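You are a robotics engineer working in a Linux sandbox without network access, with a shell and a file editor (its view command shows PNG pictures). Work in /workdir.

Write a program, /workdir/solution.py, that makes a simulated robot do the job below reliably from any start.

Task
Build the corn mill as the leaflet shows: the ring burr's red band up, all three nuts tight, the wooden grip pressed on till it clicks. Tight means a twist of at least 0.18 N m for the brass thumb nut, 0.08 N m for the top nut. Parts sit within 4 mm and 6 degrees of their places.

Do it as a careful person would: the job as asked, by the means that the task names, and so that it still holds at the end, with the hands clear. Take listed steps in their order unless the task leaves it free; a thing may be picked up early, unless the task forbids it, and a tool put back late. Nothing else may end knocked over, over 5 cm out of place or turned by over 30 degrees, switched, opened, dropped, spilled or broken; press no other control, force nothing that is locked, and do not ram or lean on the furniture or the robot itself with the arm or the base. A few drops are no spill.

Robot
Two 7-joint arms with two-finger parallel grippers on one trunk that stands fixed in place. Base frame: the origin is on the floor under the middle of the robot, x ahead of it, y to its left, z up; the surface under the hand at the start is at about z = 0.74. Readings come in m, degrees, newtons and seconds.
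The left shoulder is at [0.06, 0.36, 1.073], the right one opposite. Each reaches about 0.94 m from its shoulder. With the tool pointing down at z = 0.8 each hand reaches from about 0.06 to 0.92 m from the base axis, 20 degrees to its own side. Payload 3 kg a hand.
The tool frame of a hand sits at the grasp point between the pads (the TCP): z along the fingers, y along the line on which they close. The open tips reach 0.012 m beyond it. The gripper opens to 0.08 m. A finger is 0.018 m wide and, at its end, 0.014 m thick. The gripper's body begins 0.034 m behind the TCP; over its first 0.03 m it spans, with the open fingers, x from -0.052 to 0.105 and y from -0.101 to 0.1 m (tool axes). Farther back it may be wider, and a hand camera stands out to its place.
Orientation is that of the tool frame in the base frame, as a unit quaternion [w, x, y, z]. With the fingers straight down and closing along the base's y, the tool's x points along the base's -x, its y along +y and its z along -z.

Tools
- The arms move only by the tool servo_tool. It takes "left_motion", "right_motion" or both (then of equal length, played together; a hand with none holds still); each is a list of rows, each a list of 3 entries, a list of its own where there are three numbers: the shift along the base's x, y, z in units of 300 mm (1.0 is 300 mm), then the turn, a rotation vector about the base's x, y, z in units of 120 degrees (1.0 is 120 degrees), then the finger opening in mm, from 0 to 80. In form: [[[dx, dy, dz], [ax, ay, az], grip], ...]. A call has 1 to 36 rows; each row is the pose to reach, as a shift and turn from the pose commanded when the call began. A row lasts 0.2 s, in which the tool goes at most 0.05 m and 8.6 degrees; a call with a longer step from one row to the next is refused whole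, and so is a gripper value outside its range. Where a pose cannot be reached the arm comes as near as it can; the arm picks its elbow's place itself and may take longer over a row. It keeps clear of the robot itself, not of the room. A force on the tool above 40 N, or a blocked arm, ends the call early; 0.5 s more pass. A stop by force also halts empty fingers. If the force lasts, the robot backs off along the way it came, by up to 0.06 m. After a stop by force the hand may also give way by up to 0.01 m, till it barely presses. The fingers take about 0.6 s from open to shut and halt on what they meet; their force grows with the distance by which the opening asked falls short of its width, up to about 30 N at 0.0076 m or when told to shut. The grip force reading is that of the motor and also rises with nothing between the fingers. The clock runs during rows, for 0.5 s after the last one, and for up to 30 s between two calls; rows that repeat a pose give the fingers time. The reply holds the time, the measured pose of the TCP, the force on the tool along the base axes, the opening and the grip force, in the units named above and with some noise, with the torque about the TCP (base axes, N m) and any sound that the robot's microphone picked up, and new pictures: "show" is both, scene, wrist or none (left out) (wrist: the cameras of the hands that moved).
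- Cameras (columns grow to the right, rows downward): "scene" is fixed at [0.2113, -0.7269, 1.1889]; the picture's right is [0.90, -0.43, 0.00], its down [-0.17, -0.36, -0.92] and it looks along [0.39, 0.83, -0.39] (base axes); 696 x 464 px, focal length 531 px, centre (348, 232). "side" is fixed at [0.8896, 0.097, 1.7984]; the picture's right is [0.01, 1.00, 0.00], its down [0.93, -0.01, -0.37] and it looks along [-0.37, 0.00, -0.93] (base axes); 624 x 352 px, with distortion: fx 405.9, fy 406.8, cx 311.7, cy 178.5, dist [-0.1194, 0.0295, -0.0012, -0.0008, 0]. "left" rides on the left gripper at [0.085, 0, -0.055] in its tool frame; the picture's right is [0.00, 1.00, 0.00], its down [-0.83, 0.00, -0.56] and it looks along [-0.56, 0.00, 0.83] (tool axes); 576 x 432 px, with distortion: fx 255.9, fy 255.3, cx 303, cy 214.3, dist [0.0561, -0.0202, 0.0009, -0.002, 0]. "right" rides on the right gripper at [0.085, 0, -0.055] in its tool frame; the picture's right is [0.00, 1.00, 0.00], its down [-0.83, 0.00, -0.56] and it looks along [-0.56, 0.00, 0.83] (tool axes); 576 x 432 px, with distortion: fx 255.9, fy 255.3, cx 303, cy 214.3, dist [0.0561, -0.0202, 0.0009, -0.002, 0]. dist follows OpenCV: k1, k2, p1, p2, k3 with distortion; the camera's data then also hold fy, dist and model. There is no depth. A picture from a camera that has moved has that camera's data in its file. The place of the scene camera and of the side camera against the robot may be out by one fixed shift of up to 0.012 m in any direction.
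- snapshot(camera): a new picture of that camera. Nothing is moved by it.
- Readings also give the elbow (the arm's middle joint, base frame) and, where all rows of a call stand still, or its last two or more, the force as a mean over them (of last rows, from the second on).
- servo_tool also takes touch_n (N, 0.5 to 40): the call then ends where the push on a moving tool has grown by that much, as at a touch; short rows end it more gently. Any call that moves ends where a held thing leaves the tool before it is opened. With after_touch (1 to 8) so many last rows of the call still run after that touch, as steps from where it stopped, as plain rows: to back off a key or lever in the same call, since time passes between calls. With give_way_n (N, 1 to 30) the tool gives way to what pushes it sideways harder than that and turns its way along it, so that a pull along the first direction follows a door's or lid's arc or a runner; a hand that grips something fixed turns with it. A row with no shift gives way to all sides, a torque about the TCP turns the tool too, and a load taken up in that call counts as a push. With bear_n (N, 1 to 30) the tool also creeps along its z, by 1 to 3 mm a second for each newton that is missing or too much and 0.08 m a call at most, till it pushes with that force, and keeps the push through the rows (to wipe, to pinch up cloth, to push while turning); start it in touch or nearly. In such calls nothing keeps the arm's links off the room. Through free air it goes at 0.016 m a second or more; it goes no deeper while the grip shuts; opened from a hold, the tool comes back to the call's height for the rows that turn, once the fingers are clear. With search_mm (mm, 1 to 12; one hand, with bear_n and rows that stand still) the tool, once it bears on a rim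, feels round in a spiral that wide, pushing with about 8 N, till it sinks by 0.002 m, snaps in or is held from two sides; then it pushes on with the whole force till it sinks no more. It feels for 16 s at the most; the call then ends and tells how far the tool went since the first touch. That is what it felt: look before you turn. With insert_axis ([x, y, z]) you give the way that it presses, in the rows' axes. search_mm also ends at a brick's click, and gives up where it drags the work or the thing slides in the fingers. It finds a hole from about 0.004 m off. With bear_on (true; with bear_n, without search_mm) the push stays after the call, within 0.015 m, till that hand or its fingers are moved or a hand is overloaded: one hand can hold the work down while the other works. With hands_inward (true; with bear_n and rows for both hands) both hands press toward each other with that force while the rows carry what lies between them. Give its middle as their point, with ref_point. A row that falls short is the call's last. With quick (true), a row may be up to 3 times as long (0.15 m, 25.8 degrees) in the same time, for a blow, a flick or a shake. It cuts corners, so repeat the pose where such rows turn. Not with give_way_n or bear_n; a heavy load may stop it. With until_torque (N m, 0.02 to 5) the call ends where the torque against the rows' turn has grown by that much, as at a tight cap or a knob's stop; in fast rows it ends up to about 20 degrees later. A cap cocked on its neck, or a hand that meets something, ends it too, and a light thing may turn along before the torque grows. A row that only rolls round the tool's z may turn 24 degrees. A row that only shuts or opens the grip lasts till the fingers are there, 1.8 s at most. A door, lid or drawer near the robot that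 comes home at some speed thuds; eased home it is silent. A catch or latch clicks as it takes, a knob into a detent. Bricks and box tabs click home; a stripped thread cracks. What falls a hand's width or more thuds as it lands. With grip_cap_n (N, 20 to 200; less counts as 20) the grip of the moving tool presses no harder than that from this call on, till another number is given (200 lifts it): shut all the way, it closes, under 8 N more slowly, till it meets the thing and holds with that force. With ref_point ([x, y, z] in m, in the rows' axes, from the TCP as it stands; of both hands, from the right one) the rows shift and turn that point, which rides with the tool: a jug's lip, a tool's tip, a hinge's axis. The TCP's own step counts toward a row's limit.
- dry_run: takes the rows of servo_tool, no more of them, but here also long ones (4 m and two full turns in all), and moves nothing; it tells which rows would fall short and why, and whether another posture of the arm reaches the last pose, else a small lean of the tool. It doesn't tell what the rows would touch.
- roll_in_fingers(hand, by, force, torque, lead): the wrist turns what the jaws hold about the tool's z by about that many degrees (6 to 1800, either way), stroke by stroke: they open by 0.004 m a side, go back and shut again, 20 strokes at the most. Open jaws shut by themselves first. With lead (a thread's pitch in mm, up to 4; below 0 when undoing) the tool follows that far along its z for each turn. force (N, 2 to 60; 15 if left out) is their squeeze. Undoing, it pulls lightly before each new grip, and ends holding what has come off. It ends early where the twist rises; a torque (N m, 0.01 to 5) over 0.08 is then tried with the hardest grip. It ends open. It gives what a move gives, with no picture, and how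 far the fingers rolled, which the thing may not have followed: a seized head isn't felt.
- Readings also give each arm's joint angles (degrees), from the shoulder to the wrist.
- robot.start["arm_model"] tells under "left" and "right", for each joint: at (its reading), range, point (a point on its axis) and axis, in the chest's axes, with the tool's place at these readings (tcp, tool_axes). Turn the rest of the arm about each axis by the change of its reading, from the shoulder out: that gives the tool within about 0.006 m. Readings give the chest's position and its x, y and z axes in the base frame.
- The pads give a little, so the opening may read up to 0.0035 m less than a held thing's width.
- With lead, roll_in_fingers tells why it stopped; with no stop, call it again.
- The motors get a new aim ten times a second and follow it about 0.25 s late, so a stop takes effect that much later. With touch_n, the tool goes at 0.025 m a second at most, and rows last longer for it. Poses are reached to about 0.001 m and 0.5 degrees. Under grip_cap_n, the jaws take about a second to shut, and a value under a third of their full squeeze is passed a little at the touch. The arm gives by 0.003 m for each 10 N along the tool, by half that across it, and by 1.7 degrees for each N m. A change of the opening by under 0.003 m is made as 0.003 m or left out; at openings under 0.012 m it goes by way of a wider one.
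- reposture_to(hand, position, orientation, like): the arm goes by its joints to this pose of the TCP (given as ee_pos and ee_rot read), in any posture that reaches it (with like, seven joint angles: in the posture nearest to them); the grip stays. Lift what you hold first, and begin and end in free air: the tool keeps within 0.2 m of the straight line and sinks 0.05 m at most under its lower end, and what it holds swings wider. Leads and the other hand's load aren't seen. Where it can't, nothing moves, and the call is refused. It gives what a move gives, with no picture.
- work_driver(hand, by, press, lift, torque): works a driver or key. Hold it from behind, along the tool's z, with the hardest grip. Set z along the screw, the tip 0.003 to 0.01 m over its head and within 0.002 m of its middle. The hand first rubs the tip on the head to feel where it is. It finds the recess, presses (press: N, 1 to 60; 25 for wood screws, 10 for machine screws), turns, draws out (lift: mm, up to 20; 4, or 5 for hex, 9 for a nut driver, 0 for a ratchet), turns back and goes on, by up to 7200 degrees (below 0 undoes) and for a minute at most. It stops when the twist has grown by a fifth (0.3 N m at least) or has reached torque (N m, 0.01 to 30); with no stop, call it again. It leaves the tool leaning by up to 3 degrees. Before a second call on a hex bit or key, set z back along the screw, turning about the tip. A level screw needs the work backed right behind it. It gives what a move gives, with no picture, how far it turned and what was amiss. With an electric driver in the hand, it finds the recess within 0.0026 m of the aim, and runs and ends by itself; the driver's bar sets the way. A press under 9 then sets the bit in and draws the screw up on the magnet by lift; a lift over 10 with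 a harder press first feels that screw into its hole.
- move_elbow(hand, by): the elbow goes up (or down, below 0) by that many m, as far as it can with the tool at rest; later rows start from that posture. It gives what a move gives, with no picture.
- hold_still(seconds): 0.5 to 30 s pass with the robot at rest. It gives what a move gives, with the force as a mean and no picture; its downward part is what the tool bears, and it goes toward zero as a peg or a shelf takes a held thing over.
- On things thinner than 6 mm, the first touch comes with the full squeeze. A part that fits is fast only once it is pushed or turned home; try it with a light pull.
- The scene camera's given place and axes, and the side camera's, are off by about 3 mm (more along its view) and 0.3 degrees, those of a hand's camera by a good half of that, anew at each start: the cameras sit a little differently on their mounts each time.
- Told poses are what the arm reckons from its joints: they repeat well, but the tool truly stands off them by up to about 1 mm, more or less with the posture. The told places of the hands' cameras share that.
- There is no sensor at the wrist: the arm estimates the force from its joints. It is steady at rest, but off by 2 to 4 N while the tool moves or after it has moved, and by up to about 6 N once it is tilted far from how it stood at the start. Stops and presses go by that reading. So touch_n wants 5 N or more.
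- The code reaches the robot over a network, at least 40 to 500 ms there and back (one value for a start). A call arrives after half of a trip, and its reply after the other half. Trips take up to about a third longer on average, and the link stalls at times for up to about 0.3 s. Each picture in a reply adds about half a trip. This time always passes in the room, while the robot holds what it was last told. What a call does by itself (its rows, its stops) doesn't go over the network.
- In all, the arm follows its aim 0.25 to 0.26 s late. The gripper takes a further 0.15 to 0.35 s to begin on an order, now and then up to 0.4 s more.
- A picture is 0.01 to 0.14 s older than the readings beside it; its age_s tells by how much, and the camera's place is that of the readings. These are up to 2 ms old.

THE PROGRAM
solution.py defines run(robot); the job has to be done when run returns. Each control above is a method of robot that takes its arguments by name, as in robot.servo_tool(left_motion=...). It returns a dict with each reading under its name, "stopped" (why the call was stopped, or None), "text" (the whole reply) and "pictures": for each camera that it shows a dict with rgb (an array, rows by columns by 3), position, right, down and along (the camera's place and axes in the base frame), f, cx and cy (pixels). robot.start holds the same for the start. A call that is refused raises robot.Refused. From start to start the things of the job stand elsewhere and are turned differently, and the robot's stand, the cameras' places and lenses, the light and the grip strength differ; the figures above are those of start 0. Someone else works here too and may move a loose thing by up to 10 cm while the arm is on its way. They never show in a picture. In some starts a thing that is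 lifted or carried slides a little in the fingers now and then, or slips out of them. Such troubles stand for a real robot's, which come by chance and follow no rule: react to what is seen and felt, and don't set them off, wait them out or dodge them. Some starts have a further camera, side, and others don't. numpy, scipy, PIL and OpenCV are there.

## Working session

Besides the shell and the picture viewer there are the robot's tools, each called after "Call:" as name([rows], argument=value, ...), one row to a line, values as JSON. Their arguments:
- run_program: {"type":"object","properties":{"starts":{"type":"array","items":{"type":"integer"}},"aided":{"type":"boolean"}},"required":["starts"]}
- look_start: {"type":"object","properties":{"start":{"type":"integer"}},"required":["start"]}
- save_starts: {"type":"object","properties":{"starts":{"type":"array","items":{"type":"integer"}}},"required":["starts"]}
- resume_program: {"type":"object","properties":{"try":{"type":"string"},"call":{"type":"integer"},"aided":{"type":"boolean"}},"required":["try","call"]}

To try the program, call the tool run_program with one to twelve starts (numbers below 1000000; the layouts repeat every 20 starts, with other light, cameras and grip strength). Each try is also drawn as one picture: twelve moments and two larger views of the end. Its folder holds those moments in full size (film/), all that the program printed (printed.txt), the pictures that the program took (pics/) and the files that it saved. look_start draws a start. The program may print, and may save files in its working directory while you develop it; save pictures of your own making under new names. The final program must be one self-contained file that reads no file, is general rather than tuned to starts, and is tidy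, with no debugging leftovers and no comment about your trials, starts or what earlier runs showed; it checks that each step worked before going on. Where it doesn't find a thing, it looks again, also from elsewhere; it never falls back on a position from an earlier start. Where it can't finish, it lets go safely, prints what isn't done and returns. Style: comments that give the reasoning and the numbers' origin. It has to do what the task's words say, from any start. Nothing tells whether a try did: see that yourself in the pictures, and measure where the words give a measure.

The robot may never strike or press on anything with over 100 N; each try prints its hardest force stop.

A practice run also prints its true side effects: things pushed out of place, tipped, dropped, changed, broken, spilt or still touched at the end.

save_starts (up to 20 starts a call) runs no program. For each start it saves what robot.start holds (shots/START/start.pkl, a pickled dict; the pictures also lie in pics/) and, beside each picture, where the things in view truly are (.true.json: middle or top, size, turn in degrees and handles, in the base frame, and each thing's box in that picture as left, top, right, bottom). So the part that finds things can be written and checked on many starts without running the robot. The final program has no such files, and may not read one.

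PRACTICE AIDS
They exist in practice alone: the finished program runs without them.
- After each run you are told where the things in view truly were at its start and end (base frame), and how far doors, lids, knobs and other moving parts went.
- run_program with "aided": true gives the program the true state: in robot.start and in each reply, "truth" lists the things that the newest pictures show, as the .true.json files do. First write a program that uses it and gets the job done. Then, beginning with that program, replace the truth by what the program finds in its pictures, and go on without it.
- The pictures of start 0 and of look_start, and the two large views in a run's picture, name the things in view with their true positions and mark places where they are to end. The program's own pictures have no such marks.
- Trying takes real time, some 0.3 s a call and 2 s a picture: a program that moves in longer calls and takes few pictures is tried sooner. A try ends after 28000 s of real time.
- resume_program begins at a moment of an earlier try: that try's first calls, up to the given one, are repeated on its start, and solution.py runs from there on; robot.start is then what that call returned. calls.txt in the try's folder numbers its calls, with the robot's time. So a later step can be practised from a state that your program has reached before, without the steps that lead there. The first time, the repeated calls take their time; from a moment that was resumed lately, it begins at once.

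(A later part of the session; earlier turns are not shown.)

```bash
cd /workdir; cat src/b_shapes.py; cat src/f_eyes.py
```

```text
# ---------------------------------------------------------------- solids
# Each solid gives its signed distance (for clearances and for what hides what) and its edges as seen from an eye.

def line(start, end, step):
    """Points along a straight edge, with their tangents."""
    start, end = np.asarray(start, float), np.asarray(end, float)
    count = max(1, round(np.linalg.norm(end - start) / step))
    share = (np.arange(count)[:, None] + 0.5) / count
    return np.c_[start + share * (end - start), np.tile(unit(end - start), (count, 1))]


class Box:
    def __init__(self, x, y, z):
        self.low, self.high = np.array([x, y, z], float).T * MM
        self.centre, self.half = (self.low + self.high) / 2, (self.high - self.low) / 2

    def distance(self, points):
        over = np.abs(points - self.centre) - self.half
        return np.linalg.norm(np.maximum(over, 0), axis=-1) + np.minimum(over.max(-1), 0)

    def edges(self, eye, step):
        return np.vstack([line(*(self.centre + self.half * np.roll([end, a, b], axis) for end in (-1, 1)), step)
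                          for axis, a, b in product(range(3), (-1, 1), (-1, 1))])


class Lathe:
    """A turned solid. Its closed profile of (radius, height) points runs up the outside and down the inside."""

    def __init__(self, profile):
        self.profile = np.array(profile, float) * MM
        reach, heights = self.profile[:, 0].max(), self.profile[:, 1]
        self.low, self.high = np.array([[-reach, -reach, heights.min()], [reach, reach, heights.max()]])
        sides = np.stack([self.profile, np.roll(self.profile, -1, 0)], 1)
        self.sides = sides[sides[:, :, 0].max(1) > 0]

    def distance(self, points):
        r, z = np.hypot(points[..., 0], points[..., 1])[..., None], points[..., 2:]
        (r0, z0), (dr, dz) = self.sides[:, 0].T, (self.sides[:, 1] - self.sides[:, 0]).T
        share = np.clip(((r - r0) * dr + (z - z0) * dz) / (dr * dr + dz * dz), 0, 1)
        nearest = np.sqrt(((r - r0 - share * dr) ** 2 + (z - z0 - share * dz) ** 2).min(-1))
        crossed = ((z0 > z) != (z0 + dz > z)) & (r < r0 + (z - z0) * dr / np.where(dz == 0, 1, dz))
        return np.where(crossed.sum(-1) % 2, -nearest, nearest)

    def edges(self, eye, step):
        found = []
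        for r, z in self.profile[self.profile[:, 0] > 0]:
            a = np.linspace(0, 2 * np.pi, max(8, round(2 * np.pi * r / step)), endpoint=False)
            found.append(np.c_[r * np.cos(a), r * np.sin(a), z + 0 * a, -np.sin(a), np.cos(a), 0 * a])
        for (r0, z0), (r1, z1) in self.sides[self.sides[:, 1, 1] - self.sides[:, 0, 1] > 1.5 * MM]:
            # The two lines along which the line of sight grazes this band of the outside.
            cosine = (r0 + (r1 - r0) / (z1 - z0) * (eye[2] - z0)) / max(np.hypot(eye[0], eye[1]), 1e-6)
            for sign in (-1, 1) if abs(cosine) < 1 else ():
                a = math.atan2(eye[1], eye[0]) + sign * math.acos(cosine)
                c, s = math.cos(a), math.sin(a)
                found.append(line([r0 * c, r0 * s, z0], [r1 * c, r1 * s, z1], step))
        return np.vstack(found)


class Hexagon:
    """An upright six-sided prism with two flats across x."""

    def __init__(self, across_flats, bottom, top):
        self.half, self.bottom, self.top = across_flats / 2 * MM, bottom * MM, top * MM
        angles = np.radians([0, 60, 120])
        self.normals = np.array([np.cos(angles), np.sin(angles)])
        reach = self.half / math.cos(math.pi / 6)
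        self.low, self.high = np.array([[-self.half, -reach, self.bottom], [self.half, reach, self.top]])

    def distance(self, points):
        sideways = np.abs(points[..., :2] @ self.normals).max(-1) - self.half
        return np.maximum(sideways, np.maximum(self.bottom - points[..., 2], points[..., 2] - self.top))

    def edges(self, eye, step):
        angles = np.radians(np.arange(30, 391, 60))
        corners = np.c_[np.cos(angles), np.sin(angles)] * self.high[1]
        return np.vstack([line([*a, z], [*b, z], step) for a, b in pairwise(corners) for z in (self.bottom, self.top)]
                         + [line([*a, self.bottom], [*a, self.top], step) for a in corners[1:]])


class Placed:
    """A solid, put at a pose."""

    def __init__(self, solid, pose):
        self.solid, self.pose, self.back = solid, pose, inverse(pose)
        corners = apply(pose, corners_of(solid))
        self.low, self.high = corners.min(0), corners.max(0)

    def distance(self, points):
        return self.solid.distance(apply(self.back, points))

    def edges(self, eye, step):
        found = self.solid.edges(apply(self.back, eye), step)
        return np.c_[apply(self.pose, found[:, :3]), found[:, 3:] @ self.pose[:3, :3].T]


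class Lines:
    """Bare straight edges, which hide nothing."""

    def __init__(self, ends):
        self.ends = np.array(ends, float) * MM
        self.middle = self.ends.mean((0, 1))

    def edges(self, eye, step):
        return np.vstack([line(start, end, step) for start, end in self.ends])

    @staticmethod
    def hides(points, eye, margin):
        return np.zeros(len(points), bool)


def corners_of(solid):
    return np.array(list(product(*zip(solid.low, solid.high))))


def rod(radius, bottom, top, x=0):
    solid = Lathe([(0, bottom), (radius, bottom), (radius, top), (0, top)])
    return Placed(solid, shift(x)) if x else solid


class Shape:
    """Solids, less holes, plus solids that stand in the holes."""

    def __init__(self, solids, holes=(), inserts=()):
        self.solids, self.holes, self.inserts = list(solids), list(holes), list(inserts)
        self.low = np.min([s.low for s in self.solids], 0)
        self.high = np.max([s.high for s in self.solids], 0)
        self.middle = (self.low + self.high) / 2
        self.radius = float(np.linalg.norm(self.high - self.low) / 2)

    def distance(self, points):
        result = np.min([s.distance(points) for s in self.solids], 0)
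        for hole in self.holes:
            # The 0.3 mm keep a hole that ends flush with a face from leaving a skin there.
            result = np.maximum(result, 0.3 * MM - hole.distance(points))
        for insert in self.inserts:
            result = np.minimum(result, insert.distance(points))
        return result

    def seams(self, eye, step):
        found = np.vstack([s.edges(eye, step) for s in self.solids + self.holes + self.inserts])
        return found[np.abs(self.distance(found[:, :3])) < 0.4 * MM]

    def edges(self, eye, step):
        """The seams that show in a picture: where the surface bends by some 20 degrees, or the sight grazes it."""
        found = self.seams(eye, step)
        points, tangents = found[:, :3], found[:, 3:]
        side = unit(np.cross(tangents, eye - points))
        depth = np.cross(side, tangents)
        here, *around = self.distance(points + 0.5 * MM * np.array([0 * side, side, -side, depth, -depth]))
        rises = (np.array(around) - here) / (0.5 * MM)
        return found[(np.abs(rises.sum(0)) > 0.4) | (rises[2:].min(0) > -0.1)]

    @cached_property
    def outline(self):
        """Points on the seams. Two shapes that collide have such points of one inside the other."""
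        points = np.vstack([self.seams(eye, 6 * MM)[:, :3] for eye in np.eye(3)])
        return np.unique(points.round(4), axis=0)

    @cached_property
    def hulls(self):
        return [solid.edges(np.ones(3), 8 * MM)[:, :3] for solid in self.solids]

    @cached_property
    def inside(self):
        """Points within the shape: wherever they show in a picture, it has the shape's colour."""
        step = max(2.5 * MM, self.radius / 16)
        points = np.vstack([list(product(*map(np.arange, solid.low + 1.5 * MM, solid.high, [step] * 3)))
                            for solid in self.solids])
        return points[self.distance(points) < -1.2 * MM]

    def height(self, pose):
        """How far its lowest point is over the table."""
        return (self.outline @ pose[2, :3]).min() + pose[2, 3] - TABLE

    def upright(self, pose):
        """Does it stand straight, as far as a fit can tell? A small part that does may seem to lean by 9 degrees."""
        return math.radians(lean_of(pose)) * self.radius < 5 * MM

    def laid(self, attitude, place):
        """Its pose on the table, turned like `attitude` and with its middle over a place."""
        pose = moved(attitude, np.r_[place[:2], TABLE] - apply(attitude, self.middle))
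        return moved(pose, -UP * self.height(pose))

    def nearest(self, points, far):
        """The least distance of a set of points (or of each of several sets) from the shape, up to `far`."""
        near = ((points > self.low - far) & (points < self.high + far)).all(-1)
        distances = np.full(near.shape, far)
        if near.any():
            distances[near] = np.minimum(far, self.distance(points[near]))
        return distances.min(-1)

    def hides(self, points, eye, margin):
        """Which rays to the eye come within `margin` of the shape. Each is walked in steps as long as it is free."""
        way = unit(eye - points)
        with np.errstate(divide="ignore", invalid="ignore"):
            a, b = (self.low - margin - points) / way, (self.high + margin - points) / way
        walked = np.maximum(np.nanmax(np.minimum(a, b), 1), 1.2 * MM)
        leaves = np.minimum(np.nanmin(np.maximum(a, b), 1), np.linalg.norm(eye - points, axis=1))
        hidden = np.zeros(len(points), bool)
        for count in range(24):
            going = np.flatnonzero((walked < leaves) & ~hidden)
            if not len(going):
                break
            free = self.distance(points[going] + way[going] * walked[going, None])
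            hidden[going] = free < margin
            walked[going] += np.maximum(free - margin, (1 + 0.25 * count) * MM)
        return hidden


# ---------------------------------------------------------------- the kit
# Sizes in mm, measured in close pictures. Each part's origin is at the bottom of its main axis. The body's x runs
# along its two posts and its drawer opening faces -y.

BODY = Shape(
    [Box((-88, 88), (-115, 70), (0, 12)), Box((-76, 76), (-58, 58), (14, 85))],
    [Lathe([(0, 47), (22.25, 47), (22.25, 67), (27.75, 67), (27.75, 85), (0, 85)]),
     Box((-31, 31), (-58, 45), (14, 47))],
    [Lathe([(5.25, 50), (9, 50), (9, 64), (5.25, 64)])])
POST = Shape([Lathe([(0, 0), (9, 0), (9, 3), (6, 3), (6, 53), (2.85, 53), (2.85, 76), (0, 76)])])
POST_X = 64  # the two posts stand on the body, this far from the spindle
DRAWER = Shape(
    [Box((-27.6, 27.6), (0, 98), (0, 30.3)), Box((-35.6, 35.6), (-11.5, 0), (0, 36)),
     Placed(Lathe([(0, 11.5), (4, 11.5), (4, 22), (9.7, 22), (9.7, 31.5), (0, 31.5)]), shift(z=18.5) @ turn("x", 90))],
    [Box((-23.8, 23.8), (4, 94), (4, 30.3))])
PEG_BLOCK = Shape([Box((-30, 30), (-30, 30), (0, 20.7))])
SPINDLE = Shape([Lathe([(0, 0), (3.8, 0), (5, 2), (5, 15), (8, 15), (8, 17.5), (4.7, 17.5), (4.7, 41), (4, 41),
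                        (4, 130), (2.85, 130), (2.85, 143), (0, 143)])])
COLLAR, SHAFT = Shape([rod(8, 15, 17.5)]), Shape([rod(4.5, 0, 14.5), rod(4.2, 18, 143)])  # of the spindle
CONE = Shape([Lathe([(0, 0), (17.6, 0), (17.6, 2), (11, 15), (11, 29), (0, 29)])], [Hexagon(10, 0, 29)])
RING = Shape([Lathe([(21, 0), (27.2, 0), (27.2, 26), (26, 28), (21, 28), (17, 11.5)])])
RED_BAND = np.array([turn("z", angle)[:3, :3] @ [27.2, 0, 21.5] for angle in range(0, 360, 10)]) * MM  # on the ring
HOPPER = Shape([Lathe([(28, 0), (31.7, 0), (31.7, 12), (26, 12), (49, 36), (49, 51), (45.8, 51), (45.8, 35.7),
                       (21.5, 9.5), (28, 9.5)])])
BRIDGE = Shape([Box((-78, 78), (-11, 11), (0, 12))],
               [rod(4.75, 0, 12), rod(3.9, 0, 12, -POST_X), rod(3.9, 0, 12, POST_X)])
THUMB_NUT = Shape([Lathe([(3.4, 0), (8.3, 0), (8.3, 4.5), (12.6, 4.5), (12, 14.8), (3.4, 14.8)])])
SPACER = Shape([Lathe([(4.5, 0), (9.5, 0), (9.5, 20), (5.5, 20), (4.5, 19)])])
CRANK_ARM = 78  # from the crank's hexagon to its peg
PEG = Shape([rod(3, 10, 21.3)])
CRANK = Shape([rod(12, 0, 10), Box((0, CRANK_ARM), (-7.8, 7.8), (0, 10)), rod(11, 0, 10, CRANK_ARM),
               Placed(*PEG.solids, shift(CRANK_ARM))], [Hexagon(7.75, 0, 10)])
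TOP_NUT = Shape([Lathe([(3, 0.8), (12.7, 0.8), (13, 13.5), (11, 17.7), (0, 20), (0, 14), (3, 14)])])
GRIP = Shape([Lathe([(3, 0), (10.5, 0), (12.2, 7), (13.7, 16), (14, 22), (13.1, 27.5), (11, 31), (0, 33), (0, 14),
                     (3, 14)])])
# The leaflet's board leans back by 25 degrees from its foot edge, on a stand.
LEAFLET = Shape([Placed(Box((-210, 210), (0, 3), (0, 293)), turn("x", -25)), Box((-195, 195), (100, 193), (0, 180))])
WALL = Shape([Box((0, 100), (-900, 900), (0, 900))])


@lru_cache(maxsize=None)
def finger_shape(opening):
    """Both fingers in the tool's axes, at an opening in whole mm. Behind its pad each finger slants outward."""
    return Shape(Box((-half, half), sorted([side * (opening / 2 + near), side * (opening / 2 + far)]), z)
                 for side in (-1, 1)
                 for half, near, far, z in ((9, 0, 14.5, (-6.5, 12)), (9, 9, 19.5, (-12, -6.5)),
                                            (9.5, 12, 23, (-18, -12)), (10.5, 13, 27, (-34, -18))))


def pad_edges(opening):
    """The four edges of each black finger tip that the hand's own camera sees sharply."""
    edges = [((9.05, 2.5, 9.2), (9.05, 9, 9.2)), ((-8.25, 2.5, -5.9), (-8.25, 7.5, -5.9)),
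             ((9.15, 9.35, 8), (9.15, 9.35, -4.5)), ((6.75, 7.95, -6.25), (-6.25, 7.95, -6.25))]
    return Lines([[(x, side * (opening / 2 + y), z) for x, y, z in edge] for edge in edges for side in (-1, 1)])


@lru_cache(maxsize=None)
def hand_shape(opening):
    return Shape([Box((-19.5, 19.5), (-103, 103), (-105, -34)), Box((-32, 32), (-45, 45), (-110, -66)),  # palm
                  Box((-52, -28), (-17, 17), (-80, -44)),  # the block on its back
                  Box((75, 110), (-13, 13), (-82, -48)),  # the camera and its stalk
                  Placed(rod(6, 0, 54), shift(30, 0, -95) @ turn("y", 68)),
                  Box((-30, 30), (-90, 90), (-150, -110)), rod(46, -290, -110),  # wrist
                  *finger_shape(opening).solids])


# ---------------------------------------------------------------- finding things

CELL = 5 * MM  # the maps of the table are made of such cells
CELLS = np.stack(np.meshgrid(np.arange(0, 1.3, CELL), np.arange(-1, 1, CELL), TABLE, indexing="ij"), -1)[:, :, 0]
FOUND = 0.3  # the support from which a fit counts; right fits get 0.45 to 0.85
SEATED = 0.4  # a part that sits askew on its seat still gets about 0.3
SURE = 0.55  # no wrong fit gets this much


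def map_table(pictures):
    """Two maps: where some picture shows the commonest colour before the robot, and where any looks at all."""
    bare, viewed = np.zeros((2, *CELLS.shape[:2]), bool)
    for picture in pictures:
        pixels = picture.project(CELLS)
        seen = ((pixels > 0) & (pixels < picture.size - 1)).all(2)
        seen &= picture.sample(np.float32(picture.painted(picture.covers)), pixels) == 0
< truncated lines 294-361 >
...m.side]

    def develop(self, arm, shot, pose):
        return Picture(shot, pose @ self.mounts[arm], [(finger_shape(round(arm.opening)), pose)])

    def look(self, arm):
        shot = self.shoot(arm)
        return self.develop(arm, shot, arm.pose)

    def known(self, but=None):
        """(shape, pose) of the things whose places are known."""
        return [(t.shape, t.pose) for t in self.things if t is not but and not t.root.lost]

    def covers(self, thing, pose):
        """The other things that are near enough to hide a part of this one."""
        return [(shape, at) for shape, at in self.known(thing)
                if gap(at, pose) < shape.radius + thing.shape.radius + 0.15]

    @staticmethod
    def colour_match(thing, pose, pictures, covers):
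        """How well the best third of a thing has its colour, from 0.3 to 1; glare may wash out the rest."""
        if thing.tint is None:
            return 1.0
        inside = apply(pose, thing.shape.inside)
        seen = [(picture, inside[picture.shows(inside, covers)]) for picture in pictures]
        tints = [picture.sample(picture.tints, picture.project(points)) for picture, points in seen if len(points)]
        share = np.percentile(likeness(np.vstack(tints), thing.tint), 70) if tints else 0.0
        return math.sqrt(0.1 + 0.9 * share)

    def measure(self, thing, pose, pictures, reach, yaws=(0,)):
        """Fits a thing that stands on the table within `reach` mm of a pose."""
        shape, covers = thing.shape, self.covers(thing, pose)
        probes = apply(pose, shape.inside[::1 + len(shape.inside) // 150])
        views = [picture.shows(probes, covers).mean() / picture.pixel_size(probes.mean(0)) for picture in pictures]
        pictures = [pictures[index] for index in np.argsort(views)[::-1][:3] if views[index] > 0.3 * max(views)]
        ends = (0, 180) if np.ptp(yaws) > 180 else (0,)  # the crank's two ends look much alike from afar
        while pictures:
            pose = scan(shape, pose, pictures[:2], reach, reach / 6, yaws, covers)
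            if reach / 6 * MM < 2 * pictures[0].pixel_size(probes.mean(0)):  # from 2 pixels off, the fit takes over
                break
            reach, yaws = reach / 3, np.linspace(-1, 1, 5) * np.ptp(yaws) / len(yaws) if len(yaws) > 1 else (0,)
        middle = apply(pose, shape.middle)
        fits = [fit(shape, spun(pose, yaw, middle), pictures, (5, 5, 0, 0, 0, 5 * thing.oriented), covers,
                    frame=moved(np.eye(4), middle)) for yaw in ends]
        found = max(fits, key=support_of)
        found.support *= self.colour_match(thing, found.pose, pictures, covers)
        return found

    def spots(self, thing, pictures):
        """Where the pictures show the thing's colour together with sharp edges, the likeliest places first."""
        found = []
        for picture in pictures:
            on_top = ((picture.ground[..., :2] > self.table[0]) & (picture.ground[..., :2] < self.table[1])).all(2)
            mask = cv2.erode(np.uint8(on_top), np.ones((7, 7))) * ~picture.painted(self.known() + picture.covers)
            size = thing.shape.radius / (picture.eye[2] - TABLE) * picture.lens[0, 0]
            sharp = np.clip(picture.ridges.max(0) / 128 - 0.6, 0, 1)  # without the grain
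            colour, edges = (cv2.GaussianBlur(cv2.resize(image * mask, None, fx=0.25, fy=0.25,
                                                         interpolation=cv2.INTER_AREA), (0, 0), 0.4 * size / 4)
                             for image in (likeness(picture.tints, thing.tint), sharp))
            weight = (colour + 0.1) * np.sqrt(edges * size)
            peaks = np.argwhere((weight == ndimage.maximum_filter(weight, size / 4 + 2)) & (weight > 0.15))
            if len(peaks):
                height = min(thing.shape.high - thing.shape.low) / 2 if thing.fell else thing.shape.middle[2]
                places = picture.on_plane(peaks[:, ::-1] * 4 + 1.5, TABLE + height)
                strayed = np.linalg.norm(places - thing.pose[:3, 3], axis=1) if thing.fell else 0  # few roll far
                found += zip(weight[tuple(peaks.T)] / (1 + strayed / 0.5), places)
        kept = []
        for _, place in sorted(found, key=lambda spot: -spot[0]):
            if all(np.linalg.norm(place - other) > 0.4 * thing.shape.radius + 5 * MM for other in kept):
                kept.append(place)
        return kept

    def settle(self, thing, pose):
        """Takes a pose for a lost thing's, unless another thing stands there."""
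        for shape, at in self.known():
            # What fell leans on its neighbours, and may have pushed the light ones away.
            overlap = 1 * MM if not thing.fell else FAR if shape.radius < 0.1 else 4 * MM
            if apart(thing.shape, pose, shape, at) < -overlap or gap(pose, at) < 12 * MM:
                return
        thing.pose, thing.lost = pose, False

    def search(self, wanted, pictures):
        """Seeks lost things that stand upright. A sure match is taken at once; doubtful ones compete at the end."""
        matches = []
        for thing in (thing for thing in wanted if not thing.fell):
            shape = thing.shape
            yaws = np.arange(0, thing.symmetry, 7.5) if thing.symmetry else (0,)
            for place in self.spots(thing, pictures)[:6]:
                pose = moved(np.eye(4), place - shape.middle)
                found = self.measure(thing, pose, pictures, 0.4 * shape.radius / MM + 6, yaws)
                if found.support > FOUND and found.points > 12:
                    matches.append((found, thing))
                    if found.support > SURE:
                        self.settle(thing, found.pose)
                if not thing.lost:
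                    break
        for found, thing in sorted(matches, key=lambda match: -match[0].support):
            if thing.lost:
                self.settle(thing, found.pose)

    def merit(self, thing, pictures, found):
        """Rates a fit of a fallen part. Several parts have much the same edges either way up, so more has to count."""
        pose = found.pose
        sunk = max(0.0, -thing.shape.height(pose) / MM - 3.5)
        merit = found.support + 0.06 * thing.shape.upright(pose) - 0.03 * sunk
        if thing.shape is RING:
            facing = [RED_BAND[~RING.hides(RED_BAND, apply(inverse(pose), picture.eye), -0.1 * MM)]
                      for picture in pictures]
            reds = [picture.sample(picture.tints, picture.project(apply(pose, points)))[:, 0]
                    for picture, points in zip(pictures, facing) if len(points)]
            merit += 0.5 * np.clip(np.percentile(np.hstack([0, *reds]), 75), 0, 0.3)  # 0 on steel, 0.3 on the band
        if thing.shape is SPINDLE:
            collar = fit(COLLAR, pose, pictures, (1, 1, 3, 0, 0, 0), [(SHAFT, pose)], reaches=(3, 2, 1.5))
            merit += 0.3 * (collar.support - 0.25)  # 0.1 without a collar, 0.4 with one
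        return merit

    def examine(self, thing, place, pictures):
        """Seeks a fallen part near a place. The pictures are from different sides.

        A round part may lie any way. A flat one lands as it was held, or propped on something, or on its edge.
        """
        shape, covers, fits = thing.shape, self.covers(thing, on_table(*place[:2])), []
        radius = shape.radius / MM
        step = min(radius / 7, np.median(shape.high - shape.low) / MM / 4, 6)
        sight = unit(pictures[0].eye - place)
        flat = [("y", -14), ("y", 14), *product("x", (-127, -90, -14, 0, 14, 90, 127))]  # 127: the crank on its peg
        for axis, lean in product("y", range(0, 181, 18)) if thing.waists else flat:
            yaws = np.arange(0, 360, np.degrees(2 * step / radius)) if lean % 180 or not thing.waists else (0,)
            pose = scan(shape, shape.laid(turn(axis, lean), place), pictures[:1], 0.8 * radius, step, yaws, covers)
            # If it is propped on something, it is nearer to the first camera than it seemed.
            pose = scan(shape, moved(pose, 12 * MM * sight), pictures, 15, step, covers=covers,
                        axes=[sight, across(sight)[0]])
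            fits.append(shake(shape, pose, pictures, step, covers))
        merit, centre = partial(self.merit, thing, pictures), moved(np.eye(4), shape.middle)
        best = max(fits, key=merit).pose
        for pose in (best, best @ centre @ turn("x" if thing.waists else "z", 180) @ inverse(centre)):  # end for end
            fits.append(shake(shape, pose, pictures, step / 2, covers))
            middle = apply(fits[-1].pose, shape.middle)
            fits.append(fit(shape, shape.laid(fits[-1].pose, middle), pictures, (4, 4, 0.3, 0.5, 0.5, 8), covers,
                            moved(np.eye(4), middle)))
        found = max(fits, key=merit)
        if min(found.support, merit(found)) * self.colour_match(thing, found.pose, pictures, covers) > FOUND:
            on_top = shape.height(found.pose) < 5 * MM
            stands = on_top and shape.upright(found.pose)
            attitude = turn("z", yaw_of(found.pose)) if stands else found.pose
            self.settle(thing, shape.laid(attitude, apply(found.pose, shape.middle)) if on_top else found.pose)
            thing.fell = thing.lost or not stands

    def confirm(self, thing, picture):
        """Measures a thing on the table anew. If it isn't where it was, the rest of the picture is searched."""
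        yaws = np.degrees(np.linspace(-4, 4, 5) * MM / thing.shape.radius) if thing.oriented else (0,)
        found = self.measure(thing, thing.pose, [picture], 9, yaws)
        if found.support < SURE:  # a long thing that was shifted along its length still half fits its old place
            found = max(found, self.measure(thing, thing.pose, [picture], 36, 3 * np.array(yaws)), key=support_of)
        thing.lost = found.support < FOUND
        if thing.lost:
            self.search([thing], [picture])
        else:
            thing.pose = found.pose

    def review(self, picture, but):
        """Confirms the other things that stand on the table near the camera and in plain view."""
        for thing in self.things:
            if thing is not but and thing.tint and thing.base is None and not thing.lost:
                points, covers = apply(thing.pose, thing.shape.inside), self.covers(thing, thing.pose)
                if gap(thing.pose, picture.pose) < 0.3 and picture.shows(points, covers).mean() > 0.8:
                    self.confirm(thing, picture)

    def refit(self, thing, picture, spread, start=None, **options):
        """Fits a thing near its pose (see `fit`)."""
        pose = thing.pose
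        return fit(thing.shape, pose if start is None else start, [picture], spread, self.covers(thing, pose),
                   **{"prior": pose, **options})

    def measure_mill(self, body, picture):
        """The body's height is left a little free, to take up what the arm's own reckoning is out by."""
        if len(Outline(picture, body.shape, body.pose, self.covers(body, body.pose))) < 70:
            return  # from close by, the hopper may hide nearly all of it
        self.confirm(body, picture)
        if body.lost:
            raise Trouble("the mill isn't where it was")
        level = on_table(*body.pose[:2, 3], yaw_of(body.pose))
        body.pose = self.refit(body, picture, (3, 3, 0.7, 0, 0, 2), body.pose, prior=level, reaches=(2, 1.5)).pose

    def measure_pin(self, pin, picture):
        """Leans the spindle or a post about its foot, till its top is where the picture shows it, if it does.

        The spindle does lean, by up to 3 mm. And what is measured right beside the fingers is hardly put out by the
        camera's errors.
        """
        pose = pin.pose
        shifted = scan(pin.shape, pose, [picture], 3.5, 0.7, covers=self.covers(pin, pose))
        x, y, _ = np.degrees((inverse(pose) @ shifted)[:3, 3] / (0.85 * pin.shape.high[2]))
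        found = self.refit(pin, picture, (0.3, 0.3, 0, 1, 1, 0), pose @ turn("x", -y) @ turn("y", x),
                           reaches=(2, 1.5, 1.5))
        shows = found.support > FOUND and found.points > 12
        if shows:
            pin.pose = found.pose
        return shows

    def measure_load(self, part, picture):
        """How the held part sits in the fingers. It can slide down the pads and swing about the line between them."""
        pose, tool, fits = part.pose, part.base.pose, []
        level, middle = moved(turn("z", yaw_of(tool)), tool[:3, 3]), apply(pose, part.shape.middle)
        for sag in range(0, 25, 6):
            prior = raised(pose, -sag)
            start = scan(part.shape, prior, [picture], 4.5, 0.75, axes=across(unit(middle - picture.eye)))
            fits.append(self.refit(part, picture, (1.2, 0.7, 4, 1, 4, part.oriented), start, frame=level, prior=prior))
        found = max(fits, key=evidence_of)
        if np.linalg.norm(apply(found.pose, part.shape.middle) - middle) < 2 * MM:
            # It hasn't slid. Then its depth is known better from where it stood than from its size in the picture.
            found = self.refit(part, picture, (0.5, 0.5, 0.5, 0.5, 2, 0.5 * part.oriented), found.pose, frame=level,
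                               reaches=(2, 1.5))
        if found.support < FOUND:
            raise Trouble(f"the {part.name} doesn't show in the fingers as it should")
        part.pose = found.pose

    def measure_rise(self, part, picture, way):
        """Seeks a part all along the way (a vector) that it may be short of its seat, and gives the best fit."""
        pose, fits = part.pose, []
        axes = unit(np.array([way, np.cross(way, pose[:3, 3] - picture.eye)]))
        spread = (1, 1, 2, 1.5, 1.5, part.oriented) if way[2] > np.hypot(*way[:2]) else (1, 2, 1, 1, 1, 1)
        for share in np.linspace(0, 1, 2 + int(np.linalg.norm(way) / (7 * MM))):
            start = moved(pose, share * way)
            start = scan(part.shape, start, [picture], 4, 1, covers=self.covers(part, pose), axes=axes)
            fits.append(self.refit(part, picture, spread, start, prior=start, reaches=(3, 2, 1.5)))
            if fits[-1].support > SURE and fits[-1].points > 25:
                break
        return max(fits, key=lambda found: found.support * min(found.points, 25))

    def measure_crank(self, crank, picture):
        """Tells whether the crank shows. It may point any way about the spindle, and droops by some degrees."""
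        pose = moved(turn("y", 3.5), crank.pose[:3, 3])
        covers = self.covers(crank, pose)
        start = scan(crank.shape, pose, [picture], 1.5, 1.5, np.arange(0, 360, 2), covers, pivot=pose[:3, 3])
        found = self.refit(crank, picture, (0.7, 0.7, 0.5, 1, 1, 3), start, prior=start)
        # Its hub alone, with some 40 points, fits whichever way it points.
        shows = found.support > SEATED and found.points > 100
        if shows:
            crank.pose = found.pose
        return shows
```

```bash
cd /workdir; sed -n 12,92p src/f_eyes.py; cat src/d_planner.py
```

```text
def map_table(pictures):
    """Two maps: where some picture shows the commonest colour before the robot, and where any looks at all."""
    bare, viewed = np.zeros((2, *CELLS.shape[:2]), bool)
    for picture in pictures:
        pixels = picture.project(CELLS)
        seen = ((pixels > 0) & (pixels < picture.size - 1)).all(2)
        seen &= picture.sample(np.float32(picture.painted(picture.covers)), pixels) == 0
        tints = picture.sample(picture.tints, pixels)
        usual = np.median(tints[seen & (np.abs(CELLS[..., :2] - [0.55, 0]) < [0.2, 0.5]).all(2)], 0)
        bare |= seen & (np.linalg.norm(tints - usual, axis=2) < 0.11)
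        viewed |= seen
    return bare, viewed


def find_table(bare, viewed):
    """The low and high corner of the work top, which stands square to the robot: the best run of bare strips."""
    corners = np.array([[0.4, -0.45], [0.7, 0.45]])
    for axis in (1, 0):
        band = (CELLS[..., 1 - axis] > corners[0, 1 - axis]) & (CELLS[..., 1 - axis] < corners[1, 1 - axis])
        share = (bare & band).sum(1 - axis) / np.maximum((viewed & band).sum(1 - axis), 1)
        balance = np.r_[0, np.cumsum(share - 0.3)]
        end = np.argmax(balance - np.minimum.accumulate(balance))
        corners[:, axis] = CELLS[0, 0, axis] + CELL * np.array([np.argmin(balance[:end]), end - 1])
    return corners


def find_leaflet(bare, table):
    """Roughly where the leaflet stands: a patch of its size that is never seen bare, with bare table before it."""
    around = np.stack(np.meshgrid(*[np.arange(-60, 61) * CELL] * 2, 0, indexing="ij"), -1)[:, :, 0]
    allowed = (CELLS[..., 0] < table[1, 0] - 0.12) & ((CELLS[..., :2] > table[0]) & (CELLS[..., :2] < table[1])).all(2)
    matches = []
    for yaw in range(-135, -44, 3):  # it faces the robot, to be read
        x, y, _ = np.moveaxis(apply(turn("z", -yaw), around) / MM, -1, 0)
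        under, near = (abs(x) < 210) & (y > 0) & (y < 120), (abs(x) < 250) & (y > -40) & (y < 80)
        score = cv2.filter2D(np.float32(bare), -1, np.float32(np.where(under, -1, near))) * allowed
        matches.append((score.max(), yaw, tuple(CELLS.reshape(-1, 3)[score.argmax(), :2])))
    _, yaw, place = max(matches)
    return on_table(*place, yaw)


def likeness(tints, tint):
    """How like a tint others are, from 0 to 1. Glare and shade change a colour's depth far more than its hue."""
    depth = math.hypot(*tint)
    deeper, aside = np.moveaxis((tints - tint) @ np.array([[tint[0], -tint[1]], [tint[1], tint[0]]]) / depth, -1, 0)
    return np.exp(-0.5 * ((deeper / (0.13 + 0.3 * depth)) ** 2 + (aside / (0.1 + 0.08 * depth)) ** 2))


class Eyes:
    """The hands' cameras, and the places of the things as they show them."""

    def __init__(self, robot, arms, things):
        self.things = things
        self.table = None  # the low and high corner of the work top
        self.mounts = {}  # each camera's pose in its tool's axes
        for arm in arms:
            shot = robot.start["pictures"][arm.side]
            told = moved(np.eye(4), shot["position"])
            told[:3, :3] = Rotation.from_matrix(np.array([shot["right"], shot["down"], shot["along"]]).T).as_matrix()
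            self.mounts[arm] = inverse(arm.pose) @ told

    def calibrate(self, arm, shots):
        """A camera sits some mm off its told place. Its pictures of its own finger tips tell by how much."""
        pictures, pads = [Picture(shot, self.mounts[arm]) for shot in shots], pad_edges(arm.opening)
        sight = unit(pads.middle - pictures[0].eye)
        starts = [scan(pads, moved(np.eye(4), depth * MM * sight), pictures, 6, 0.5, axes=across(sight))
                  for depth in np.arange(-6, 6.1, 1.5)]
        found = max((fit(pads, start, pictures, (4, 4, 4, 0, 0, 0), prior=np.eye(4), reaches=(2, 1.5, 1.5))
                     for start in starts), key=support_of)
        self.mounts[arm] = inverse(found.pose) @ self.mounts[arm]

    @staticmethod
    def shoot(arm):
        """A picture is up to 0.14 s older than its readings, so the arm first has to be at rest."""
        arm.call("hold_still", seconds=0.5)
        return arm.call("snapshot", camera=arm.side)["pictures"][arm.side]

    def develop(self, arm, shot, pose):
        return Picture(shot, pose @ self.mounts[arm], [(finger_shape(round(arm.opening)), pose)])

    def look(self, arm):
        shot = self.shoot(arm)


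# ---------------------------------------------------------------- what stands where, and ways among it

@dataclass(eq=False)
class Thing:
    name: str
    shape: Shape
    tint: tuple = None  # see Picture.tints
    symmetry: int = 0  # after how many degrees about its axis it is as before; 0 if it is round
    holds: tuple = ()  # how the hand can take it
    slides: tuple = ()  # how the hand can slide it over the table, where it can't take it
    waists: tuple = ()  # where the hand can take a round part that has fallen over: (width, y, z) in mm
    base: object = None  # the thing or the arm that it rides on; None on the table
    offset: np.ndarray = None  # its pose in the axes of that

    def __post_init__(self):
        self.lost = self.offset is None  # it has to be looked for
        self.fell = False  # it may lie any way
        self.stand = self.base  # what it is put back on; None for the table

    @property
    def pose(self):
        if self.base is None:
            return self.offset
        return None if self.base.pose is None else self.base.pose @ self.offset

    @pose.setter
    def pose(self, pose):
        self.offset = pose if self.base is None else inverse(self.base.pose) @ pose

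    @property
    def root(self):
        """The lowest thing of the stack that it is in."""
        return self.base.root if isinstance(self.base, Thing) else self

    @property
    def turns(self):
        """The turns about its axis that make no difference to it."""
        return [turn("z", yaw) for yaw in range(0, 360, self.symmetry or 15)]

    @property
    def oriented(self):
        """Does a turn about the vertical make a difference to it?"""
        return bool(self.symmetry or self.fell)

    def ride_on(self, base):
        pose, self.base = self.pose, base
        self.pose, self.lost, self.fell = pose, False, False

    def lose(self):
        """It has to be sought on the table, under where it was."""
        self.offset, self.base = on_table(*self.pose[:2, 3], yaw_of(self.pose)), None
        self.lost, self.fell = True, bool(self.holds)


@dataclass
class Option:
    """A way that an arm can go."""
    cost: float
    arm: Arm
    number: int  # which of the ways that were offered
    way: list  # the tool's poses
    joints: np.ndarray  # the posture at its start
    sweep: list  # (shape, pose) of the hand and its load along it
    blockers: list  # what has to be moved first


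FAR = 40 * MM  # clearances beyond this are all the same
LINK_RADIUS = 60 * MM
SELF_GAP = 29 * MM  # the robot refuses postures in which it comes nearer to itself


def apart(shape, pose, other, other_pose):
    """Distance between two shapes, up to FAR."""
    relative = inverse(other_pose) @ pose
    middle = apply(relative, shape.middle)
    if np.linalg.norm(middle - np.clip(middle, other.low, other.high)) > shape.radius + FAR:
        return FAR
    return min(other.nearest(apply(relative, shape.outline), FAR),
               shape.nearest(apply(inverse(relative), other.outline), FAR))


class Planner:
    """Clearances in the room, and travel by ways that keep them."""

    def __init__(self, arms, things, mill):
        self.arms, self.things, self.mill = arms, things, mill

    def other(self, arm):
        return next(each for each in self.arms if each is not arm)

    def standing(self, ignore=()):
        ignore = [*ignore, *(arm.held for arm in self.arms)]
        return [t for t in self.things if t.pose is not None and t not in ignore and t.root not in ignore]

    def room(self, shape, pose, ignore=()):
        """Distance of a shape from the nearest thing."""
        return min([FAR] + [apart(shape, pose, t.shape, t.pose) for t in self.standing(ignore)])

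    def link_room(self, arm, joints, parked=False):
        """For each posture: how far the links are from the table and the things, and the arm from the other one."""
        far, other = LINK_RADIUS + 2 * FAR, self.other(arm)
        tools, balls = arm.kinematics.chain(joints)[0], arm.kinematics.links(joints)
        things = [t.shape.nearest(apply(inverse(t.pose), balls), far) for t in self.standing()]
        outer = np.min([*things, balls[..., 2].min(1) - TABLE], 0) - arm.berth
        its = other.kinematics.balls(other.parking if parked else other.joints)
        in_hand = (np.vstack([its, arm.kinematics.column]) - tools[:, None, :3, 3]) @ tools[:, :3, :3]
        inner = np.minimum(hand_shape(80).nearest(in_hand, far),
                           cdist(balls.reshape(-1, 3), its).reshape(len(balls), -1).min(1) - LINK_RADIUS)
        # The robot itself guards the gap between its arms, so a third of the room does there.
        return np.minimum(outer - LINK_RADIUS, 3 * (inner - LINK_RADIUS - SELF_GAP))

    def travel_room(self, arm, joints):
        """The least clearance of the whole arm with its load."""
        tool = arm.kinematics.chain(joints)[0][0]
        shapes = [(hand_shape(round(arm.opening)), tool)]
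        shapes += [(arm.held.shape, tool @ arm.held.offset)] if arm.held else []
        return min(*self.link_room(arm, joints), *(min(self.room(shape, at), shape.height(at)) for shape, at in shapes))

    def passable(self, arm, start, end, end_rooms):
        """Can the joints turn evenly from one posture to another?

        25 mm of room are asked, except near ends that have less themselves.
        """
        path = np.linspace(start, end, 3 + int(np.abs(end - start).max() / math.radians(0.5)))
        tools = arm.kinematics.chain(path)[0]
        hand = np.array([apply(tool, corners_of(hand_shape(0))) for tool in tools])
        steps = np.linalg.norm(np.diff(np.concatenate([hand, arm.kinematics.links(path)], 1), axis=0), axis=2).max(1)
        next_look = 0.0
        for joints, tool, covered in zip(path[1:-1], tools[1:], np.cumsum(steps)):
            if covered >= next_look:  # nothing can be met before some point of the arm has moved by the room it had
                room = self.travel_room(arm, joints)
                if room < min(25 * MM, *(0.7 * end_rooms + 0.08 * np.array([gap(tool, at) for at in tools[[0, -1]]]))):
                    return False
                next_look = covered + room
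        return True

    def hops(self, arm, start, end):
        """The robot turns its joints evenly only if the tool stays near the straight line, so long ways are halved."""
        places = arm.kinematics.chain(np.linspace(start, end, 9))[0][:, :3, 3]
        bulge = np.linalg.norm(places - np.linspace(places[0], places[-1], 9), axis=1).max()
        sink = min(places[0, 2], places[-1, 2]) - places[:, 2].min()
        if bulge < 0.12 and sink < 0.03 and np.abs(end - start).max() < math.radians(200):
            return [end]
        return self.hops(arm, start, (start + end) / 2) + self.hops(arm, (start + end) / 2, end)

    @staticmethod
    def ladder(arm, joints):
        """Postures with the tool higher and higher over its place, or as near to that as the arm gets."""
        kinematics = arm.kinematics
        pose, rungs = kinematics.chain(joints)[0][0], [joints]
        for rise in np.arange(0.05, max(0.06, TABLE + 0.45 - pose[2, 3]), 0.06):
            joints = kinematics.solve(moved(pose, UP * rise)[None], joints[None], 10)[0][0]
            rungs.append(np.clip(joints, kinematics.low + 0.08, kinematics.high - 0.08))
        return rungs

    def route(self, arm, goal):
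        """The shortest free way to a posture, by the ladders over both ends and their middle, or with the arm drawn in.

        Only the links on what is so far the shortest way get checked.
        """
        start = arm.joints
        ladders = [self.ladder(arm, joints) for joints in (start, goal, (start + goal) / 2)]
        drawn_in = [np.r_[ladder[0][0], np.radians([-10, 0, 120, 0, 70]), ladder[0][6]] for ladder in ladders]
        nodes = np.array([start, goal] + [rung for ladder in ladders for rung in ladder[1:]] + drawn_in)
        rooms = np.array([self.travel_room(arm, joints) for joints in nodes])
        usable = (rooms > np.clip(0.7 * rooms[:2].min(), 0, 25 * MM)) | (np.arange(len(nodes)) < 2)
        nodes, rooms = nodes[usable], rooms[usable]
        lengths = np.abs(nodes[:, None] - nodes).max(2) + 0.7  # each hop also takes time to start and stop
        if arm.held:  # a load is carried no higher than it has to be
            heights = arm.kinematics.chain(nodes)[0][:, 2, 3] - TABLE
            lengths += 1.5 * (heights[:, None] + heights)
        checked = set()
        while True:
            total, previous = dijkstra(lengths, indices=1, return_predecessors=True)
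            if np.isinf(total[0]):
                return None
            path = [0]
            while path[-1] != 1:
                path.append(previous[path[-1]])
            for a, b in pairwise(path):
                if (a, b) not in checked and not self.passable(arm, nodes[a], nodes[b], rooms[[a, b]]):
                    lengths[a, b] = lengths[b, a] = np.inf
                    break
                checked.add((a, b))
            else:
                return [hop for a, b in pairwise(path) for hop in self.hops(arm, nodes[a], nodes[b])]

    def hop(self, arm, joints, splits=2):
        """The robot refuses a few hops that look fine from here; those are tried in halves."""
        try:
            arm.reposture(joints)
        except NoWay:
            if not splits:
                raise
            self.hop(arm, (arm.joints + joints) / 2, splits - 1)
            self.hop(arm, joints, splits - 1)

    def travel(self, arm, goal):
        route = self.route(arm, goal)
        if route is None:
            raise NoWay(f"no free way for the {arm.side} arm")
        for joints in route:
            self.hop(arm, joints)

    def park(self, arm):
        if np.abs(arm.joints - arm.parking).max() > 0.1:
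            self.travel(arm, arm.parking)

    def start(self, option):
        """Takes an arm to the start of its way, and the other one out of it."""
        self.park(self.other(option.arm))
        self.travel(option.arm, option.joints)

    def postures_along(self, arm, ways):
        """For each way of tool poses: the best posture to start it in, and what the worst moment of it then costs."""
        kinematics = arm.kinematics
        starts, costs = [], []
        # Near the shoulder a posture may serve one end of a way only, so it is sought from both ends.
        for order in (slice(None), slice(None, None, -1)):
            joints, cost = kinematics.postures(ways[:, order][:, 0])
            poses, postures = np.tile(ways, (6, 1, 1, 1)).transpose(1, 0, 2, 3), [joints]
            for targets in poses[order][1:]:
                joints, reached = kinematics.solve(targets, postures[-1], 12)
                smooth = reached & (np.abs(joints - postures[-1]).max(1) < math.radians(40))
                cost = np.where(smooth, np.maximum(cost, kinematics.strain(joints)), np.inf)
                postures.append(joints)
            postures, alive = postures[order], cost < np.inf
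            if alive.any():
                above = [kinematics.solve(shift(z=z) @ poses[0], postures[0], 6)[0] for z in (55, 130)]
                room = np.min([self.link_room(arm, each[alive], parked=True) for each in above + postures], 0)
                cost[alive] += np.where(room > 4 * MM, 8 * np.maximum(0, 1 - room / (30 * MM)) ** 2, np.inf)
            starts.append(postures[0])
            costs.append(cost)
        starts, costs = np.reshape(starts, (-1, len(ways), 7)), np.reshape(costs, (-1, len(ways)))
        return starts[costs.argmin(0), np.arange(len(ways))], costs.min(0)

    def rate(self, way, opening, load=None, ignore=(), movable=(), needed=1.5 * MM):
        """A way's cost, sweep and blockers. Room costs nothing from 12 mm on; with less than needed it is blocked."""
        hand = hand_shape(round(opening))
        if hand.height(way[-1]) < 1 * MM:
            return np.inf, [], []
        poses = [between(start, end, share) for start, end in pairwise(way[::-1])
                 for share in np.linspace(0, 1, 2 + int(gap(start, end) / (25 * MM)))]
        hands = [(hand, pose) for pose in poses]
        sweep = hands + ([(load[0], pose @ load[1]) for pose in poses] if load else [])
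        fitting = load and (way[-1] @ load[1])[2, 3] > TABLE + 3 * MM  # then the load is meant to touch the mill
        least, blockers = FAR, []
        for thing in sorted(self.standing(ignore), key=lambda thing: thing.root in movable):
            room, pose = FAR, thing.pose
            for placed in hands if fitting and thing.root is self.mill else sweep:
                room = min(room, apart(*placed, thing.shape, pose))
                if room < needed:
                    break
            if thing.root in movable and room < 4 * MM:  # it may have been seen from afar only
                blockers.append(thing.root)
            elif room < needed:
                return np.inf, [], []
            else:
                least = min(least, room)
        return 8 * max(0.0, 1 - least / (12 * MM)) ** 2 + 15 * len(blockers), sweep, blockers

    def options(self, arms, ways, opening, load=None, ignore=(), movable=()):
        """The ways (lists of tool poses) that an arm can go, the cheapest first. A load is (shape, pose in hand)."""
        rated = [self.rate(way, opening, load, ignore, movable) for way in ways]
        free, found = [number for number, (cost, *_) in enumerate(rated) if cost < np.inf], []
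        for arm in arms if free else ():
            for number, joints, strain in zip(free, *self.postures_along(arm, np.array(ways)[free])):
                cost, sweep, blockers = rated[number]
                if strain < np.inf:
                    cost += strain + 0.1 * np.abs(joints - arm.joints).max()
                    found.append(Option(cost, arm, number, ways[number], joints, sweep, blockers))
        return sorted(found, key=lambda option: option.cost)
```

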